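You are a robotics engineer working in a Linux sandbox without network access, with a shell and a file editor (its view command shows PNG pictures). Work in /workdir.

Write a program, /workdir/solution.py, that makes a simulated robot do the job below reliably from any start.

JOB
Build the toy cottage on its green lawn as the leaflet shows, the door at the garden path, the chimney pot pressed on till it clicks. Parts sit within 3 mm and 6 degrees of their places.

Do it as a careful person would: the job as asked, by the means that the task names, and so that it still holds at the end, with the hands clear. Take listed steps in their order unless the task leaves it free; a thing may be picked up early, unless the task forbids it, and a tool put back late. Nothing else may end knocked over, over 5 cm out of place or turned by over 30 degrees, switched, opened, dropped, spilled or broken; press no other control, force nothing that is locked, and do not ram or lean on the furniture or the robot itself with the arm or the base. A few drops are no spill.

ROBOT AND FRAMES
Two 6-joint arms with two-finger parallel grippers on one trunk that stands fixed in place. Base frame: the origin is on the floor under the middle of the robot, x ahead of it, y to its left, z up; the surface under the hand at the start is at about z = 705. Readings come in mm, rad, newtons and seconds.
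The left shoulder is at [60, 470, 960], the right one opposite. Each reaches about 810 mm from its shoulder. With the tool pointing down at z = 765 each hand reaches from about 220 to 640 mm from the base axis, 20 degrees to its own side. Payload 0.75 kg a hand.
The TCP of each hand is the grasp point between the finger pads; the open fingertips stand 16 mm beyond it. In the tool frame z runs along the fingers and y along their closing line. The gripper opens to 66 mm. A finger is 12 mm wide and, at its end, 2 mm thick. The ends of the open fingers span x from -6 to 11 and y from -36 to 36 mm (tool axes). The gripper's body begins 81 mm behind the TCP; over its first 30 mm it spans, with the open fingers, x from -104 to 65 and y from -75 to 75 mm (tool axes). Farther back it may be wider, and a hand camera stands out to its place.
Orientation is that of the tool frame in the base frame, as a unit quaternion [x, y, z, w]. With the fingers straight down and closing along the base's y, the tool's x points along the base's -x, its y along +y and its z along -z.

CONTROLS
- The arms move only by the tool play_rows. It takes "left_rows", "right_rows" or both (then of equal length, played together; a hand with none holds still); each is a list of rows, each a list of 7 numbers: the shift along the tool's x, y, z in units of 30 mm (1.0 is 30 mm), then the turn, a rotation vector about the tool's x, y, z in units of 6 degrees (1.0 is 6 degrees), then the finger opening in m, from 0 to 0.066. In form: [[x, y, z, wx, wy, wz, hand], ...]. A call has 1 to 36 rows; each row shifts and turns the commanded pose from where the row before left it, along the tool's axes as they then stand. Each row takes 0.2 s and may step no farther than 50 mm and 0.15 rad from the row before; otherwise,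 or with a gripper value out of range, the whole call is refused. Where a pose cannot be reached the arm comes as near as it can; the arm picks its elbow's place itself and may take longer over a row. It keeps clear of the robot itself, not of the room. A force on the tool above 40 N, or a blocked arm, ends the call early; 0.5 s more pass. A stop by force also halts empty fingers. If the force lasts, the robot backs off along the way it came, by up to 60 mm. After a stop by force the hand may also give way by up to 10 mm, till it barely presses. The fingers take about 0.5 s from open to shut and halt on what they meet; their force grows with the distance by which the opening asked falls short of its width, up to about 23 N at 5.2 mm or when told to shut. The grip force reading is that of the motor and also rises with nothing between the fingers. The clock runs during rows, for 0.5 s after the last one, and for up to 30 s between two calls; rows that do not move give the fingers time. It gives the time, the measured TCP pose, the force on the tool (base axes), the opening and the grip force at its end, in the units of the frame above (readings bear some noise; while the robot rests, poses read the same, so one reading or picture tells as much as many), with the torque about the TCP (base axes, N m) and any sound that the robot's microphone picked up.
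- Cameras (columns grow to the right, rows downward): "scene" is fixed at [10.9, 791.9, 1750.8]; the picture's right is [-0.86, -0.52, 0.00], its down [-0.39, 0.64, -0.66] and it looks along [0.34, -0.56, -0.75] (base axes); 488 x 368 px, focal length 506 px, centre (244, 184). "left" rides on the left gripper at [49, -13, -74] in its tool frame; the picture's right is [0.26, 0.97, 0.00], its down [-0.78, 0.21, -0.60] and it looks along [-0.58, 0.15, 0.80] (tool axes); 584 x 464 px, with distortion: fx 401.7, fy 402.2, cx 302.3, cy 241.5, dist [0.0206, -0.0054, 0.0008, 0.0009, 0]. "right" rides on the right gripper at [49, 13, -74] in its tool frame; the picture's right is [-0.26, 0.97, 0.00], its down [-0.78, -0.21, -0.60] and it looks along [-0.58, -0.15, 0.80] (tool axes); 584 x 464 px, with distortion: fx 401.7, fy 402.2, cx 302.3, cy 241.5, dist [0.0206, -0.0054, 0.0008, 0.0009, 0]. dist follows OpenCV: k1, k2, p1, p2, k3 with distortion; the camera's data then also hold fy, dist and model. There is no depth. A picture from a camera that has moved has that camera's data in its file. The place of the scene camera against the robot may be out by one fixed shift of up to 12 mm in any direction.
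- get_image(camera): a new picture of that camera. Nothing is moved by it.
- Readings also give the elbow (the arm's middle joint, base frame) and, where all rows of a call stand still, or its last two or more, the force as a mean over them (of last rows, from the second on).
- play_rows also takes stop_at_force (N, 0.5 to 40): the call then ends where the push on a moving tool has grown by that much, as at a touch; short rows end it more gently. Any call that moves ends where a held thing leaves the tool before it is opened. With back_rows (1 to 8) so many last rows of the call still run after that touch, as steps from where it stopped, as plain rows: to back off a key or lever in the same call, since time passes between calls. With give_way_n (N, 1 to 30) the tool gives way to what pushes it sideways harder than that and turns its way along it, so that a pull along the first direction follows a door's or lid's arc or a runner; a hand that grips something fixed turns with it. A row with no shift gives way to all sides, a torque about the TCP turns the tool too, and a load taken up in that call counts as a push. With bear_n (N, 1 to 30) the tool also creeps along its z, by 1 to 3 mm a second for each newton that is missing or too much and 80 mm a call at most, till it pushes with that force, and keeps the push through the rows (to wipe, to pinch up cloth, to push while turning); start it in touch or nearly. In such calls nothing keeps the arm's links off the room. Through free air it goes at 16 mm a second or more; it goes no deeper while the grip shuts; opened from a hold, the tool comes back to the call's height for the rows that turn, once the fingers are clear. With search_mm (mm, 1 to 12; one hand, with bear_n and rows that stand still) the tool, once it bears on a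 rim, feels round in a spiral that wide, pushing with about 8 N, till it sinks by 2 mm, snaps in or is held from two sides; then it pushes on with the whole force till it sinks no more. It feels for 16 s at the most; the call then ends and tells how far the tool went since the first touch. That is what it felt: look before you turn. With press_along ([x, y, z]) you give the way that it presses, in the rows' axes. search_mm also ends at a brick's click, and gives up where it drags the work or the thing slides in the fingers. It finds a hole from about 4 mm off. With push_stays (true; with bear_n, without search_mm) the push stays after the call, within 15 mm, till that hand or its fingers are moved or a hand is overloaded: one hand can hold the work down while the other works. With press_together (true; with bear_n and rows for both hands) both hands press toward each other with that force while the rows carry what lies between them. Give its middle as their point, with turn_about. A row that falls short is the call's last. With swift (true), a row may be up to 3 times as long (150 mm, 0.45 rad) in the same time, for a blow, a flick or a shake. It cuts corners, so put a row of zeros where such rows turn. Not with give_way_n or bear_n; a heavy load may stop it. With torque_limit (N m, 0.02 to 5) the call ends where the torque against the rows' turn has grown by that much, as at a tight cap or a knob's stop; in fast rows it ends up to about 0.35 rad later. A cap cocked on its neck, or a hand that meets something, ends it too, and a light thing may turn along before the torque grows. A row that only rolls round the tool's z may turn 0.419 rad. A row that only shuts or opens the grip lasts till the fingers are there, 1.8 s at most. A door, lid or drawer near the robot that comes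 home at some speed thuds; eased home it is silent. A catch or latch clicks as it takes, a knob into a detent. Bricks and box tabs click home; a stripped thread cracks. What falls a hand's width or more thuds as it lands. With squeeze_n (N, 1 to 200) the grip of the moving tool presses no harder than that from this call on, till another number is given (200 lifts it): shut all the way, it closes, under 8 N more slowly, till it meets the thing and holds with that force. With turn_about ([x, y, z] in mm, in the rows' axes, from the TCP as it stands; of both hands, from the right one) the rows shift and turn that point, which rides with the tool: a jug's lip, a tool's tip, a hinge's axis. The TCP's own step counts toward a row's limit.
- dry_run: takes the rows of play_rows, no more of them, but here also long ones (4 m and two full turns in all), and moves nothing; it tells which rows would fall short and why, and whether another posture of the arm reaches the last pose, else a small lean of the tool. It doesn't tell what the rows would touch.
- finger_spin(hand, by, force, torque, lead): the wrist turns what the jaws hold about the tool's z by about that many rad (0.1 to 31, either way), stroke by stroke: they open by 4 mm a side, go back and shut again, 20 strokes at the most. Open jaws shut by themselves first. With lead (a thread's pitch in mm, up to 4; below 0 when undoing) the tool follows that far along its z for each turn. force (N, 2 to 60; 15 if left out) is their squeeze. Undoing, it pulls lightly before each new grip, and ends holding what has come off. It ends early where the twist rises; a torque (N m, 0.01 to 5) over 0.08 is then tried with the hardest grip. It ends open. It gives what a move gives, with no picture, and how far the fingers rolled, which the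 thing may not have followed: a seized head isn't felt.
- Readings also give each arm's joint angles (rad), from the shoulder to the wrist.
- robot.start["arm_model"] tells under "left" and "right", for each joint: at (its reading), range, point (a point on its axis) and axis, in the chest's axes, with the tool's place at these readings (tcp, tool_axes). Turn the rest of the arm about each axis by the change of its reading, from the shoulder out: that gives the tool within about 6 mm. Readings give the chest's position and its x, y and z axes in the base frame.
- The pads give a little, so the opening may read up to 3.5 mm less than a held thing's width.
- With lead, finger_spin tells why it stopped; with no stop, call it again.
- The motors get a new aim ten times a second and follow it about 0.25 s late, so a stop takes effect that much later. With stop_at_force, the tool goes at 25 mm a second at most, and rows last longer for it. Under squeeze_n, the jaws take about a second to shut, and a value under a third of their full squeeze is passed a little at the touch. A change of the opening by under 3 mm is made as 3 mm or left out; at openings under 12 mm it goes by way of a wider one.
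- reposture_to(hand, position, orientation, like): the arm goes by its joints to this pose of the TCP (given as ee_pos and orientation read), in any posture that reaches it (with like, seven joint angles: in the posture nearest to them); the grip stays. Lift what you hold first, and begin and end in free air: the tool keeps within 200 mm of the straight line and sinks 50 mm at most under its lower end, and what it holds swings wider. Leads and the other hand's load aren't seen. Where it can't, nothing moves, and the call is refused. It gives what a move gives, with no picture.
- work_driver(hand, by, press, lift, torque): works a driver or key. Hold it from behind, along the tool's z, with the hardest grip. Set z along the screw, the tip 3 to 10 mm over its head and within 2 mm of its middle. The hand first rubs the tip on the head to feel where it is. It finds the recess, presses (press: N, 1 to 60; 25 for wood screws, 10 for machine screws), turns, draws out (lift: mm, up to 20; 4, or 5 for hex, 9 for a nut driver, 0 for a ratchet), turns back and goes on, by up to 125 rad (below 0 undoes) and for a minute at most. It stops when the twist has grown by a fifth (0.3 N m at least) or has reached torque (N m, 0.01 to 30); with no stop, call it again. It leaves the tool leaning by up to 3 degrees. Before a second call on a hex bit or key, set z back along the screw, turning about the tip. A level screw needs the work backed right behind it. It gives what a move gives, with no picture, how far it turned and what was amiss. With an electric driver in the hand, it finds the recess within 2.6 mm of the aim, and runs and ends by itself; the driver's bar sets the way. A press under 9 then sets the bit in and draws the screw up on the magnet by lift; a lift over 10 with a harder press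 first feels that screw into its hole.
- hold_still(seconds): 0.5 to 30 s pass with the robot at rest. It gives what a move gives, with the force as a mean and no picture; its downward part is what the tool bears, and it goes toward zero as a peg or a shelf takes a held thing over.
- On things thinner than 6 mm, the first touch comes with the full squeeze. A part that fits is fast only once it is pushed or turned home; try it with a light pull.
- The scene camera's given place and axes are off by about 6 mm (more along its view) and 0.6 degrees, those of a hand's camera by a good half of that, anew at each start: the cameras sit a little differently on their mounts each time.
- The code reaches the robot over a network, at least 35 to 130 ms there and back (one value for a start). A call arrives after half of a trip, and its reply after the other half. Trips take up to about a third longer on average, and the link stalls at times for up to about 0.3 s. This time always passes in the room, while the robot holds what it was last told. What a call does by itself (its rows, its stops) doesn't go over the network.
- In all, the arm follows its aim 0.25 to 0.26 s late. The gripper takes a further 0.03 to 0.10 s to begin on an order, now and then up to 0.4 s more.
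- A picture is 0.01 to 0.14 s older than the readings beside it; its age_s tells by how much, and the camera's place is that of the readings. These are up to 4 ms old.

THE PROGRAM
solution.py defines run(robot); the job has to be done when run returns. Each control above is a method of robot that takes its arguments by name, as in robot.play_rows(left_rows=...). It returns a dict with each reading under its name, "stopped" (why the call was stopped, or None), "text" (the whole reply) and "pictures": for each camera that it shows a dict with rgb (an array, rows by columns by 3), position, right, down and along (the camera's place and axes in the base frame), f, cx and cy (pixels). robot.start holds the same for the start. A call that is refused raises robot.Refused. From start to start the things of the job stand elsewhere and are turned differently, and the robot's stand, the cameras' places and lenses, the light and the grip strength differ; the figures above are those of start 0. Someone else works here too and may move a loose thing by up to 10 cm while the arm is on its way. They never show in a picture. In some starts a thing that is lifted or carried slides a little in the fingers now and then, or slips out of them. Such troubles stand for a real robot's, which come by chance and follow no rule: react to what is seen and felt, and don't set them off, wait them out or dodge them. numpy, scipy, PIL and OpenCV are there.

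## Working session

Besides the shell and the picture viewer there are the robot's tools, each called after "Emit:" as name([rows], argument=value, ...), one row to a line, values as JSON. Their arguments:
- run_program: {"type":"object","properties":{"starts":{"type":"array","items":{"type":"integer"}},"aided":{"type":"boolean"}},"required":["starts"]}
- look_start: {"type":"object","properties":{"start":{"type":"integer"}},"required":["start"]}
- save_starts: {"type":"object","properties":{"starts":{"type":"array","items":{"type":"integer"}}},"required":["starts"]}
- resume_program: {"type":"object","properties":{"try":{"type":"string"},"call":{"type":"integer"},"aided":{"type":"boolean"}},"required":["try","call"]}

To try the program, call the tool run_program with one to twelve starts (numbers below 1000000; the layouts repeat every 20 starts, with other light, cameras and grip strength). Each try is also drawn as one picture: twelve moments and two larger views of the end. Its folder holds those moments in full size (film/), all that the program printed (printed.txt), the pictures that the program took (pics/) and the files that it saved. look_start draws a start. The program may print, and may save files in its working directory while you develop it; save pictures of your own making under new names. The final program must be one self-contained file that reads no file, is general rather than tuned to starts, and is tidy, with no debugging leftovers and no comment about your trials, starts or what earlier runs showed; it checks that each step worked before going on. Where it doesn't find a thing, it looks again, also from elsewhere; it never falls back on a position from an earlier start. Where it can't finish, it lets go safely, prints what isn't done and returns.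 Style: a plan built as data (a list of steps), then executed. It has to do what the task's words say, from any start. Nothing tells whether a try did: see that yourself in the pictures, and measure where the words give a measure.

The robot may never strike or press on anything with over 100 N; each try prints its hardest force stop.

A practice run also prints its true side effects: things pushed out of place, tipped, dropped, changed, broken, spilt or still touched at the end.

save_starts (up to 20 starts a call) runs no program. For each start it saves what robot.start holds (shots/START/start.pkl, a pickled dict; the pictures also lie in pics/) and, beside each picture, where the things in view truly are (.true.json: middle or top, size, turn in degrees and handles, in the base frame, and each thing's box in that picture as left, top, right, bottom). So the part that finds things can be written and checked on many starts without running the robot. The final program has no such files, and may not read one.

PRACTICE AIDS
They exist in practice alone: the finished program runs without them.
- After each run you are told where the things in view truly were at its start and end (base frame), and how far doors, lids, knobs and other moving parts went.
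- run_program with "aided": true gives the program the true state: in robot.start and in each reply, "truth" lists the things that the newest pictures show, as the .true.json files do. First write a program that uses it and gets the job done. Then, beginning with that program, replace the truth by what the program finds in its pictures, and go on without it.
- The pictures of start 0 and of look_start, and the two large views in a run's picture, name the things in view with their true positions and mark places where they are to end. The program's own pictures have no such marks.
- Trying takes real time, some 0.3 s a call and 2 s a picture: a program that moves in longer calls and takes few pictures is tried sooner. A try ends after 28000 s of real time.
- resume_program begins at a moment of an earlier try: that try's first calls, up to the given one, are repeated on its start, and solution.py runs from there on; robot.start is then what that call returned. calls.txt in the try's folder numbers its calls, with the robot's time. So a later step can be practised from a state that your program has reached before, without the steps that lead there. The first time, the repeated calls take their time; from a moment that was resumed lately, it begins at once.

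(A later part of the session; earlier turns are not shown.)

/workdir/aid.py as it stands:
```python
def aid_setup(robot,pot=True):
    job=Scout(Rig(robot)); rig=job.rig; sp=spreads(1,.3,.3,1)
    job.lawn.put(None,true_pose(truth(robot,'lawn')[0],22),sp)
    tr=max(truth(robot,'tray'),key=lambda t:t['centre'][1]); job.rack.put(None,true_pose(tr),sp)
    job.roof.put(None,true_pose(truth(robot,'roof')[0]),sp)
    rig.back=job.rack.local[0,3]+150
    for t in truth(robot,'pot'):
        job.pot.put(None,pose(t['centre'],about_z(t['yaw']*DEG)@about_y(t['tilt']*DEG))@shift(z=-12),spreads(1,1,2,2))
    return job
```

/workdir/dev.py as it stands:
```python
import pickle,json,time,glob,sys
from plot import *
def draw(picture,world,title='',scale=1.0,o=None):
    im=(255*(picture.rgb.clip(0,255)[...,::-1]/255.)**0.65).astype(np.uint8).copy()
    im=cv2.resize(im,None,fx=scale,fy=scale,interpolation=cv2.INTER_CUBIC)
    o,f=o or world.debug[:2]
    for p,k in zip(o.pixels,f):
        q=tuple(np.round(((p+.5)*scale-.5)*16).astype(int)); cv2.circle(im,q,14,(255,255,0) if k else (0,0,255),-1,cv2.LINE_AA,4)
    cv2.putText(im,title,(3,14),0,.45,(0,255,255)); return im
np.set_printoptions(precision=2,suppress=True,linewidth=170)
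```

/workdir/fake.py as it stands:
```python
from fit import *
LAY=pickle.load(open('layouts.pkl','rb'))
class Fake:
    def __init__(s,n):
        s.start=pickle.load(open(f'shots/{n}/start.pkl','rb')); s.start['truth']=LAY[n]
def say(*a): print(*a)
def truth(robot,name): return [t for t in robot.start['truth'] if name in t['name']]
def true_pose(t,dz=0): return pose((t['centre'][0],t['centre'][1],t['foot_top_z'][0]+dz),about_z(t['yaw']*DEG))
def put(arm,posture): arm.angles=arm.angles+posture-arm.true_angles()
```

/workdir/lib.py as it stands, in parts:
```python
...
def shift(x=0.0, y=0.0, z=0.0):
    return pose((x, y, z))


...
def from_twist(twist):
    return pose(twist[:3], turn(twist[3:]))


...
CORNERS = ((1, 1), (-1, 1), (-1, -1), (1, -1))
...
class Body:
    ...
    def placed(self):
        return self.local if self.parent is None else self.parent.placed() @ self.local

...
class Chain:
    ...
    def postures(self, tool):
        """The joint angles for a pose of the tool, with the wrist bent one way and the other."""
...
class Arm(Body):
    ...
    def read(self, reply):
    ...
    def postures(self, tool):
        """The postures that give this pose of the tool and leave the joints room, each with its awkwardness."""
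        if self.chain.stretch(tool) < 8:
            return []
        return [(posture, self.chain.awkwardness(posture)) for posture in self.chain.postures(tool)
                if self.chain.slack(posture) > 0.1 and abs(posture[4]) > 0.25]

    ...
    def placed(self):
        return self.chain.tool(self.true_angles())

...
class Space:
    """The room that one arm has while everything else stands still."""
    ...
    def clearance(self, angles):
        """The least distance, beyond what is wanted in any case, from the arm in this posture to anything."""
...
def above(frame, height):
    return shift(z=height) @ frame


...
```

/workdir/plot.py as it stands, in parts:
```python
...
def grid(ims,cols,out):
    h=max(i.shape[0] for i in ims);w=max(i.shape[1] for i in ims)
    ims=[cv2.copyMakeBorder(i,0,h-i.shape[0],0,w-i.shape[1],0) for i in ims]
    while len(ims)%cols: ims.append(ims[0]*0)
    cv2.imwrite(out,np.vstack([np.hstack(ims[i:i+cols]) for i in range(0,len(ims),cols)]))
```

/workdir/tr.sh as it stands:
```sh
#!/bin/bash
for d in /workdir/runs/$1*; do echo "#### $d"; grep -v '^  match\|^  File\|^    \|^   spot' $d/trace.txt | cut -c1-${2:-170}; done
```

```bash
cd /workdir && ./tr.sh 026_start33 | sed -n '/===== slide in the door/,$p' | head -48; ./tr.sh 026_start53 | sed -n '/===== slide in the door/,$p' | grep -v 'align\|vantage' | head -40; ./tr.sh 026_start42 | sed -n '/===== press/,$p' | head -40
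```

```text
===== slide in the door at the path
pickup left 2.5 [  17.      0.     71.19   -0.   -140.     -0.  ]
gripped 3.9 [-0.22 -0.18 -0.18 -0.16 -0.06 -0.06]
put left 1.4 [ -17.11    0.11   70.52 -169.3     0.05  -60.66]
vantage [-0.35  0.58  1.49 -0.68  1.2   1.67]
align 0 [2.34 0.22 6.12 0.22 0.23 0.22]
align 1 [0.97 0.94 1.66 0.28 0.01 0.06]
ease [ 0.4   0.02 -1.12 -0.02 -0.26  0.26] [-2.3  3.4  2.9]
ease [-0.16  1.1   0.69 -0.02  0.1  -0.11] [ 11.5 -26.7  -4.5]
ease [ 0.71 -0.54 -2.36  0.44  0.18 -0.01] [-8.3 19.7  1. ]
ease [ 0.54 -0.87 -0.79  0.2   0.32 -0.04] [-6.8 13.4  2.1]
entered [ 1.57 -1.21 71.67  0.09  0.28 -0.06]
lower [ 0.52 -0.22 -0.24  0.07 -0.24 -0.09] [-7.8 16.1  3.2]
lower [ 1.66 -1.1  -1.76 -0.42 -0.04  0.18] [-8.2 20.2  3.9]
lower [ 0.98 -0.34 -0.28 -0.22  0.08  0.08] [-3.9  6.8  4. ]
lower [-0.74  1.04  5.75  0.18  0.42  0.08] [-6.4 12.9  8. ]
lower [-1.08  2.61  5.44  0.27  0.42 -0.46] [ 1.2 -9.6 10.2]
TROUBLE the yellow panel is stuck
put left 1.1 [-17.3    0.11  70.17 169.11   0.19  61.23]
vantage [-0.35  0.58  1.49 -0.68  1.2   1.67]
align 0 [2.17 0.83 6.04 0.04 0.3  0.38]
align 1 [0.22 1.41 2.   0.24 0.11 0.08]
ease [ 0.63  0.01 -0.97 -0.12 -0.07  0.22] [ 0.2 -0.7  3.1]
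ease [-0.75  1.36  0.96  0.19  0.04 -0.05] [ 10.8 -25.2  -3.5]
ease [-0.55 -0.77 -1.56  0.35  0.27 -0.07] [-10.   21.9   0.5]
ease [-0.79 -0.88  0.79  0.23  0.46 -0.08] [-8.1 19.7  1.5]
entered [ 0.1  -0.89 73.61  0.21  0.34 -0.13]
lower [-1.37  1.94  3.22  0.6   0.35  0.01] [ 1.9 -3.3  3.8]
lower [ 1.14 -1.09 -2.33 -0.26 -0.12 -0.08] [-2.   4.2  4.6]
lower [0.39 1.39 1.26 0.25 0.02 0.06] [-2.4  4.9  3.3]
lower [-0.87  1.6   5.43  0.38  0.16 -0.02] [ 1.4 -6.8  9.2]
lower [-0.92  1.75  5.57  0.31  0.27 -0.13] [-3.8  9.  10.2]
TROUBLE the yellow panel is stuck
put left 1.1 [-17.29   0.08  70.02 168.98   0.24  61.46]
vantage [-0.35  0.58  1.49 -0.68  1.2   1.67]
align 0 [0.53 0.05 5.51 0.12 0.2  0.14]
align 1 [0.56 0.5  0.9  0.03 0.11 0.08]
ease [ 0.49 -0.45 -2.64 -0.27 -0.23  0.02] [ 2.  -5.3  3.9]
ease [-0.36 -1.41 -1.73 -0.53 -0.28 -0.22] [-8.3 23.9  0.7]
ease [-0.75  0.87  1.42  0.4   0.23 -0.1 ] [-9.  21.3  0.8]
ease [ 0.38  0.03 -1.56  0.29  0.17  0.02] [-10.   23.    0.6]
entered [ 0.59 -0.42 70.96  0.25  0.19 -0.07]
lower [-0.41  1.18  1.94  0.43  0.05 -0.07] [-3.1  6.1  4.2]
lower [ 0.24  0.22  0.74 -0.08 -0.02 -0.06] [ 2.2 -3.5  4.1]
lower [ 0.23  0.27  0.32 -0.07  0.04 -0.28] [ 0.8 -5.   4.8]
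lower [-0.72  2.15  5.07  0.18  0.11 -0.01] [-11.3  24.2   7.7]
lower [-1.73  2.17  5.51  0.05  0.74 -0.3 ] [  3.3 -15.8   9.4]
TROUBLE the yellow panel is stuck
===== slide in the door at the path
pickup left 2.6 [  17.      0.     71.19   -0.   -140.     -0.  ]
gripped 3.8 [-0.6   0.02  0.24  0.01 -0.05 -0.07]
put left 1.3 [-17.99   0.14  70.43 169.32   0.03  60.71]
ease [-1.38  1.18 -0.91 -0.11 -0.13 -0.14] [  9.8 -25.8  -4. ]
ease [ 0.08 -0.35  0.05 -0.18 -0.35  0.12] [ 10.8 -27.7  -4.6]
ease [0.4  0.73 0.57 0.34 0.18 0.24] [-10.4  23.8  -0.1]
ease [ 0.29  1.27  0.36  0.22  0.47 -0.11] [-10.3  22.6   1.3]
entered [ 1.23  1.77 72.97  0.19  0.46 -0.15]
lower [-0.26 -0.35 -0.64 -0.06  0.09 -0.14] [ 1.3 -5.   3.6]
lower [ 0.39 -0.68 -1.3  -0.23 -0.06 -0.11] [-5.1  8.6  3.6]
lower [ 0.08 -0.58 -1.18 -0.22 -0.01  0.02] [-4.8 11.5  3.6]
lower [-1.77  0.95  6.11  0.02  0.69 -0.25] [-0.4 -2.1 10.5]
lower [-1.55  1.43  5.97  0.29  0.41 -0.09] [-3.   1.4  8.4]
TROUBLE the yellow panel is stuck
put left 1.1 [-18.06   0.1   70.22 169.06   0.26  61.36]
ease [ 0.01 -1.6  -2.09 -0.66 -0.14 -0.13] [-8.9 23.6  2.3]
ease [-0.62  1.28  0.2   0.08 -0.15  0.17] [ 11.2 -28.4  -4.3]
ease [ 0.74  1.02  0.81  0.5   0.21 -0.1 ] [-9.2 25.5  0.7]
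ease [-0.68  0.3   0.18  0.29  0.46 -0.08] [-10.4  22.    0.6]
entered [-0.58  0.11 73.55  0.27  0.43 -0.12]
lower [-0.95  1.86  0.45 -0.1   0.08 -0.11] [-5.3  9.9  2.8]
lower [-1.07  0.85  1.24  0.02  0.26  0.1 ] [ 1.3 -4.6  3.7]
lower [ 0.06  0.44  0.51  0.33 -0.02  0.21] [ 1.4 -4.8  4.5]
lower [-1.    2.79  6.65  0.08  0.19 -0.05] [-7.8 15.1  8.5]
lower [-1.38  1.95  6.98  0.12  0.41 -0.18] [  9.3 -24.   -3.5]
TROUBLE the yellow panel is stuck
put left 1.2 [-18.06   0.09  69.97 168.67   0.25  62.45]
ease [-0.75  0.52  1.96  0.15  0.06  0.14] [-6.3 16.9  2.3]
ease [ 0.42 -2.9  -0.78 -0.55 -0.05 -0.2 ] [ 11.  -27.6  -3.7]
ease [ 0.42 -0.69  0.29  0.6   0.5   0.16] [-7.4 14.3  1.7]
ease [ 0.94  0.82  0.11  0.57  0.29 -0.05] [-11.1  22.2   2.4]
entered [ 0.91  1.57 72.71  0.52  0.31 -0.63]
lower [ 0.79  3.14  1.27  0.24  0.03 -0.3 ] [-11.1  22.1   3.6]
lower [ 2.18  2.2   1.56  0.13 -0.15 -0.17] [-1.2 -6.7  6.1]
lower [-0.74  3.85 11.29  0.26  0.72 -0.5 ] [-5.1  2.9 11.2]
lower [-1.17  3.99 10.52  0.39  0.9  -0.44] [-1.5 -0.3 12.2]
TROUBLE the yellow panel is stuck
put left 1.2 [-18.15   0.1   70.08 168.29   0.27  63.37]
ease [-0.73  0.25  2.15  0.03  0.03 -0.19] [-8.7 22.4  1. ]
===== press the pot on till it clicks
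bear 0.05201556651991268 [-0.7  2.  -3.2] 
bear 0.010493485737015362 [ 10.1 -12.    4.1] 
bear 0.09123465024822508 [ 1.4 -2.2  2.4] 
bear -0.04043258274521122 [ 2.2 -0.7  2.1] 
bear -0.6022229532568417 [ 3.  -3.4  7.6] 
bear -1.118569537106282 [ 3.8 -5.5  9.8] 
bear -1.2645083546452724 [-5.4  6.5  5.3] 
bear -1.2822874225169016 [ 0.3  0.4 11.5] 
bear -1.3716318498399005 [-1.7  1.7 13.7] 
bear -1.4453298011986817 [ 2.9 -7.9 19.9] 
bear -1.5214378053102564 [  8.  -10.1  25.1] 
bear -1.5238425833114206 [  8.8 -13.7  26.7] 
bear -1.568185889508186 [  9.1 -14.4  28.4] 
bear -1.6223433634925186 [ 10.3 -14.2  31.7] 
bear -1.6606471202791226 [ 5.1 -7.3 30. ] 
bear -1.6362557245712424 [-2.1  1.7 27. ] 
bear -1.6629010141974732 [ 0.3  0.8 31.3] 
bear -1.5044102617391673 [ 0.1 -1.6 31.3] 
  call 486 play_rows stopped stopped in row 3 (left hand): the force on the tool passed its limit at 40 N (the readings are from after the stop); the commanded pose is no
  call 487 reposture_to stopped None ['stops so far: 1, the hardest at 40 N']
  call 488 play_rows stopped None ['stops so far: 1, the hardest at 40 N']
  call 489 play_rows stopped None ['stops so far: 1, the hardest at 40 N']
  call 490 play_rows stopped None ['stops so far: 1, the hardest at 40 N']
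  call 491 reposture_to stopped None ['stops so far: 1, the hardest at 40 N']
  call 493 play_rows stopped None ['stops so far: 1, the hardest at 40 N']
  call 495 play_rows stopped None ['stops so far: 1, the hardest at 40 N']
  call 496 play_rows stopped None ['stops so far: 1, the hardest at 40 N']
  call 497 play_rows stopped None ['stops so far: 1, the hardest at 40 N']
  call 498 play_rows stopped None ['stops so far: 1, the hardest at 40 N']
  call 499 play_rows stopped None ['stops so far: 1, the hardest at 40 N']
bear -0.18922929709208347 [ 8.9 -8.3 12.9] 
  call 500 play_rows stopped None ['stops so far: 1, the hardest at 40 N']
bear -0.3323332173374638 [ 9.5 -7.7 14.7] 
  call 501 play_rows stopped None ['stops so far: 1, the hardest at 40 N']
bear -0.2380978608894111 [ 0.4  1.1 13. ] 
  call 502 play_rows stopped None ['stops so far: 1, the hardest at 40 N']
bear -0.331303955589874 [ 6.4 -3.5 17.7] 
  call 503 play_rows stopped None ['stops so far: 1, the hardest at 40 N']
bear -0.3333675034382395 [ 1.6  0.9 16.2] 
```

```bash
cd /workdir && ./tr.sh 025_start33 | sed -n '/===== slide in the door/,/SEATED/p' | grep -v 'ease\|align'; sed -n '/===== slide in the door/,/TROUBLE/p' runs/026_start33/trace.txt | grep match | cut -c1-140 | tail -4; sed -n '/===== press/,$p' runs/026_start42/trace.txt | grep match | cut -c1-140|head -4; ls runs/026_start33/film
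```

```text
===== slide in the door at the path
pickup left 2.6 [  17.      0.     71.19   -0.   -140.     -0.  ]
gripped 3.9 [-0.9   0.67 -0.89 -0.23 -0.1   0.02]
put left 1.4 [ -17.85    0.08   71.11 -169.38    0.01  -60.61]
vantage [-0.35  0.58  1.49 -0.68  1.2   1.67]
entered [ 1.23  0.29 66.32  0.4  -0.68 -0.07]
lower [ 1.42 -1.38 -2.63 -0.23 -0.4   0.08] [-3.9 12.6  2.8]
lower [ 1.66 -1.09 -1.78 -0.25 -0.17  0.2 ] [-4.1  8.7  3.3]
lower [ 1.   -1.05 -1.65 -0.16 -0.12  0.08] [-9.4 19.6  4.4]
lower [-0.11  1.08  1.92  0.06  0.07  0.11] [-10.   22.6   6.3]
SEATED yellow panel [np.True_, np.True_] [ 0.01  0.13  0.25 -0.22  0.1   0.06] [0.38 0.2  0.21 0.18 0.29 0.16]
  match d127 call 344 right lawn 0.93/159 post 0.98/50 post 0.90/50 post 1.00/10 post 0.95/19 yellow panel 0.87/98 finger 0.76/67 finger 0.9
  match d128 call 358 left lawn 0.92/96 post 0.95/21 post 0.70/32 white panel 0.80/48 yellow panel 0.73/100 blue panel 1.00/45 roof 1.00/16 
  match d129 call 359 right lawn 0.92/159 post 0.96/51 post 0.82/49 post 1.00/7 post 0.94/13 white panel 1.00/3 yellow panel 0.85/86 blue pa
  match d130 call 359 right lawn 0.92/159 post 0.96/51 post 0.82/49 post 1.00/7 post 0.94/13 white panel 1.00/3 yellow panel 0.85/86 finger 
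  match d173 call 462 left roof 0.99/115 pot 0.79/23 finger 0.03/38 finger 0.00/28
  match d174 call 462 left roof 0.99/115 pot 0.79/23
  match d175 call 464 left roof 1.00/118 pot 0.69/28 finger 0.00/38 finger 0.04/28
  match d176 call 464 left roof 1.00/118 pot 0.69/28
00_0s.png
01_25s.png
02_60s.png
03_87s.png
04_123s.png
05_153s.png
06_216s.png
07_270s.png
08_374s.png
09_462s.png
10_601s.png
11_666s.png
```

```bash
cd /workdir && python3 - <<'E'
import cv2
from plot import grid
ims=[cv2.imread('runs/026_start33/d%03d.jpg'%i) for i in (128,129)]+[cv2.imread('runs/026_start42/d%03d.jpg'%i) for i in (173,175)]
grid(ims,2,'v/m1.png')
E
./tr.sh 026_start44 | sed -n '/===== press/,$p' | head -20;  ./tr.sh 026_start53 | sed -n '/===== press/,$p' | grep -v 'stops so' | head -20;
```

```text
===== press the pot on till it clicks
bear -0.3063773573837807 [13.2 22.   2.5] 
bear -0.42381279883863954 [11.6 20.1  3.1] 
bear -0.2844989477233639 [ 2.6  4.9 -0.5] 
bear -0.43919106002920216 [1.7 5.3 1.7] 
bear -0.49631661227488166 [11.5 19.3  9.9] 
bear -0.29413647055321235 [-3.9 -5.   1.8] 
bear -0.2868482190078794 [-0.1  0.5  5.6] 
bear -0.3770657107803572 [2.  5.4 9.7] 
bear -0.46663930469924253 [-0.6  0.1 10.5] 
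  call 486 play_rows stopped None ['heard: snap']
bear -1.5229483038666558 [ 8.7 16.5 18.2] snap
===== check the cottage
cpu 36.252827753
===== press the pot on till it clicks
bear 0.04961354258057327 [-5.3  5.8  4.8] 
bear -0.35069047129991304 [-5.8  6.9  5.3] 
bear -0.5055719190918353 [-8.3 10.7  7.5] 
bear -1.0536618914359224 [ 2.9 -2.6 13.8] 
bear -1.2969352110203545 [-9.4 12.2 10.8] 
bear -1.3139203958164671 [-11.8  12.9  13. ] 
bear -1.3354215841600308 [ 7.  -8.3 23.5] 
bear -1.2898900697123281 [-4.7  4.7 19.9] 
bear -1.4271251510238017 [-5.3  5.1 22.9] 
bear -1.431814471941152 [ 3.1 -3.  27.8] 
bear -1.5499331874111704 [ 2.5 -1.6 29.8] 
bear -1.6396417005113335 [-4.1  4.9 29.2] 
bear -1.6033323691885926 [-4.1  5.2 31.6] 
  call 738 play_rows stopped stopped in row 3 (left hand): the force on the tool passed its limit at 43 N (the readings are from after the stop); the commanded pose is no
bear -0.3353312852276531 [-9.9 12.5  4.1] 
bear -0.5891461551882458 [ 2.  -1.3 11.6] 
bear -0.7502548024679072 [ 0.5 -0.8 13.1] 
bear -1.5838003435320616 [-8.  10.5 11.7] 
bear -1.6835391416313996 [ 7.7 -7.9 21. ] 
```

View /workdir/v/m1.png

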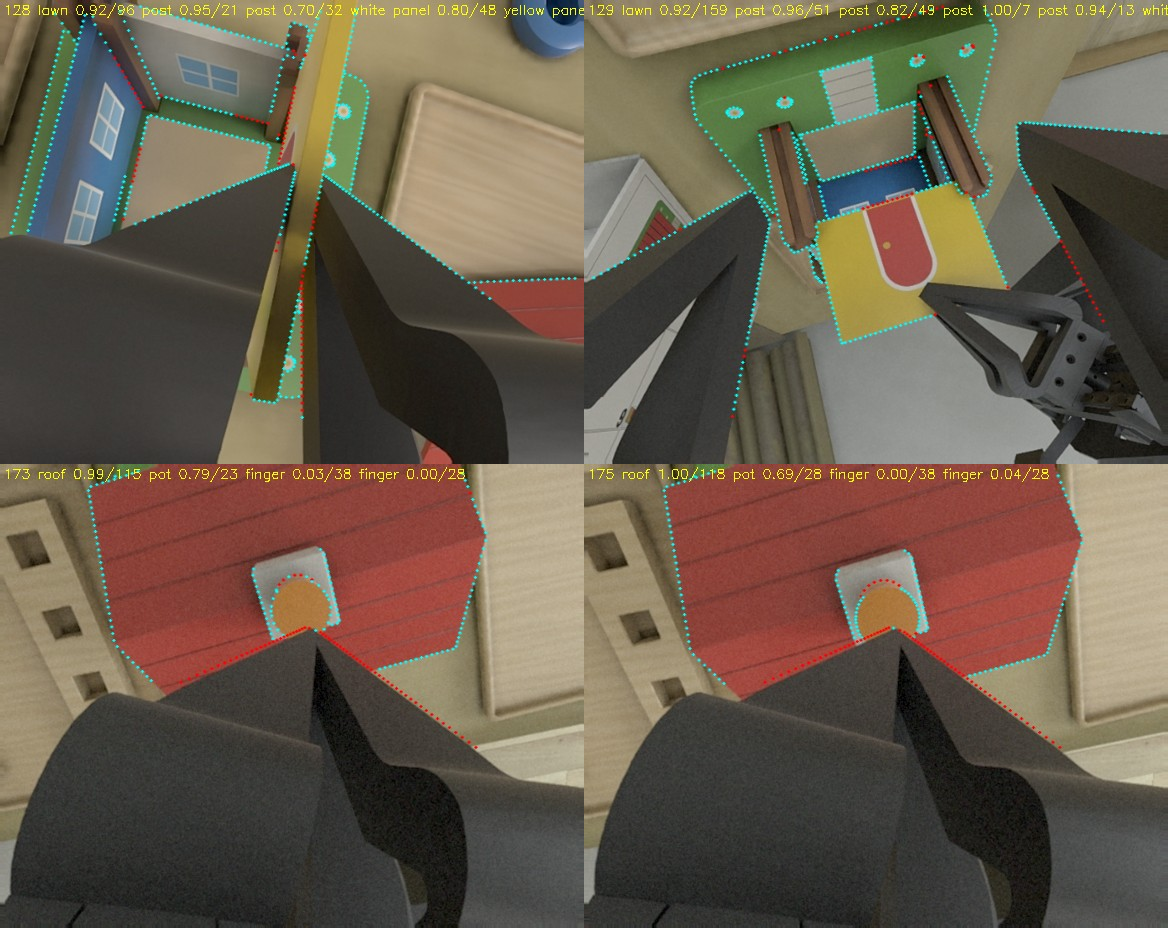

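```bash
cd /workdir && for d in runs/02[345]*; do grep '^bear' $d/trace.txt | tail -2 | awk '{printf "%s ", $0}' | sed 's/bear \(-\?[0-9]\.[0-9][0-9]\)[0-9e-]*/\1/g'; echo $d; done | cut -c1-110; cat > t54.py <<'E'
from fake import *
exec(open('aid.py').read())
job=aid_setup(Fake(13)); L=job.lawn; rig=job.rig
for p,(x,y) in zip(job.posts,CORNERS): p.put(L,shift(55*x,40*y,-16),np.zeros(6))
p=job.panels[1]; seat=L.placed()@shift(y=-40)
tool=from_twist(np.r_[-17.11,0.11,70.52,np.radians([-169.3,0.05,-60.66])])
for h in (0,2,4,6):
    post=min(rig.left.postures(above(seat,h)@tool),key=lambda o:o[1])[0]
    print(h,[round(Space(rig,rig.left,[rig.right,p],o).clearance(post),1) for o in (4,17)])
E
python3 t54.py; grep -n 'get_image\|reposture' runs/026_start42/calls.txt | sed -n '/^45[0-9]/,/^470/p' | head -12
```

```text
-0.89 [ 4.9  4.2 19.7]  -1.61 [ 3.5  3.3 17. ] snap runs/023_start20
-0.45 [-5.9 -5.8 13.4]  -1.61 [ 5.3  3.1 16.2] snap runs/023_start22
-0.76 [ 0.9  0.3 14.1]  -1.38 [ 0.6  2.8 16.5] snap runs/023_start23
runs/024_start25
-1.58 [ 3.3 -3.3 20.8]  -2.17 [ 6.  -5.8 22.6] snap runs/024_start26
-0.39 [ 2.6  4.4 13.4]  -1.64 [-0.4 -2.6 16.4] snap runs/024_start27
-0.24 [-3.1 -1.3 10.4]  -1.09 [-1.8  0.  12.3] snap runs/024_start28
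runs/024_start29
-0.50 [-1.4 -1.6 10.1]  -1.56 [11.5 10.9 14.1] snap runs/024_start30
-0.52 [ 1.6 -1.2 20.3]  -1.73 [ 6.5  3.6 23.5] snap runs/024_start31
-0.48 [-4.3 -4.2 15.6]  -1.61 [-3.2 -2.6 18.2] snap runs/024_start32
-2.61 [ 0.4  0.7 30.9]  -2.62 [-1.  -0.1 33.5]  runs/025_start33
-1.08 [-0.2  1.6 17.7]  -1.79 [-0.4 -6.8 18.4] snap runs/025_start34
-1.13 [ 3.8  3.2 16.6]  -4.74 [ 0.2  2.8 15.9] snap runs/025_start35
-0.50 [-6.5 -6.7 17.7]  -1.44 [-3.7 -3.9 18.9] snap runs/025_start36
-0.47 [-6.3 -6.3 15. ]  -1.57 [-1.8 -3.3 17.6] snap runs/025_start37
-0.51 [-4.5 -8.7  5.9]  -1.29 [-1.  -1.1  9.4] snap runs/025_start38
-0.74 [-2.8 -3.1 17.3]  -1.46 [-4.  -4.8 18.2] snap runs/025_start39
-0.53 [-4.  -3.3 12.2]  -1.37 [-3.7 -4.1 11.7] snap runs/025_start41
-0.73 [-11.6 -10.1  14.7]  -1.56 [-6.5 -5.  17.2] snap runs/025_start45
-1.67 [ 7.1  3.8 21.9]  -3.04 [ 4.   1.2 25. ] snap runs/025_start49
451:451 509.8 s get_image
452:452 510.0 s get_image
457:457 516.0 s get_image
458:458 516.2 s get_image
460:460 520.5 s reposture_to
461:461 523.8 s reposture_to
462:462 524.0 s get_image
464:464 525.7 s get_image
487:487 554.3 s reposture_to
491:491 564.2 s reposture_to
492:492 564.3 s get_image
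494:494 566.0 s get_imageTraceback (most recent call last):
  File "/workdir/t54.py", line 8, in <module>
    post=min(rig.left.postures(above(seat,h)@tool),key=lambda o:o[1])[0]
         ~~~^^^^^^^^^^^^^^^^^^^^^^^^^^^^^^^^^^^^^^^^^^^^^^^^^^^^^^^^^
ValueError: min() iterable argument is empty
```

```bash
cd /workdir && ls && wc -l src/* && cat build.sh && cat ex11.py ex12.py
```

```text
aid.py
build.sh
camtrue.pkl
dev.py
dm.py
ex1.py
ex10.py
ex11.py
ex12.py
ex13.py
ex14.py
ex15.py
ex16.py
ex2.py
ex3.py
ex4.py
ex5.py
ex6.py
ex7.py
ex8.py
ex9.py
fake.py
fit.py
kin.py
layouts.pkl
lib.py
lib0.py
mont.py
old
pics
plot.py
runs
shapes0.py
shots
solution.py
src
start0
t1.py
t10.py
t11.py
t12.py
t13.py
t14.py
t15.py
t16.py
t17.py
t18.py
t19.py
t2.py
t20.py
t21.py
t22.py
t23.py
t24.py
t25.py
t26.py
t27.py
t3.py
t30.py
t31.py
t32.py
t33.py
t34.py
t35.py
t36.py
t37.py
t38.py
t39.py
t4.py
t40.py
t41.py
t42.py
t5.py
t50.py
t51.py
t52.py
t53.py
t53a.txt
t53b.txt
t54.py
t6.py
t7.py
t8.py
t9.py
tr.sh
tracing.py
v
  205 src/a_geometry.py
  110 src/b_colour.py
  215 src/c_world.py
   82 src/c_z_search.py
   70 src/d_shapes.py
  216 src/e_arm.py
  279 src/f_rig.py
   84 src/g_parts.py
  112 src/g_z_planner.py
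  474 src/h_job.py
   48 src/i_plan.py
 1895 total
#!/bin/bash
# usage: build.sh [experiment.py]  -> solution.py
cd /workdir; cat src/*.py > lib.py
if [ -n "$1" ]; then cat lib.py dev.py tracing.py aid.py $1 | grep -v '^from plot' > solution.py
else grep -v '^ *note(\|self\.debug' lib.py > solution.py; fi
_run=run
def run(robot):
  try: _run(robot)
  except Exception:
    import traceback; say(traceback.format_exc()); print('CRASH')
  finally: finish()
_run=run
_press=Builder.press
def press(self,arm,give):
    if give>5: _press(self,arm,give)
Builder.press=press
def run(robot):
  try: _run(robot)
  except Exception:
    import traceback; say(traceback.format_exc()); print('CRASH')
  finally: finish()
```

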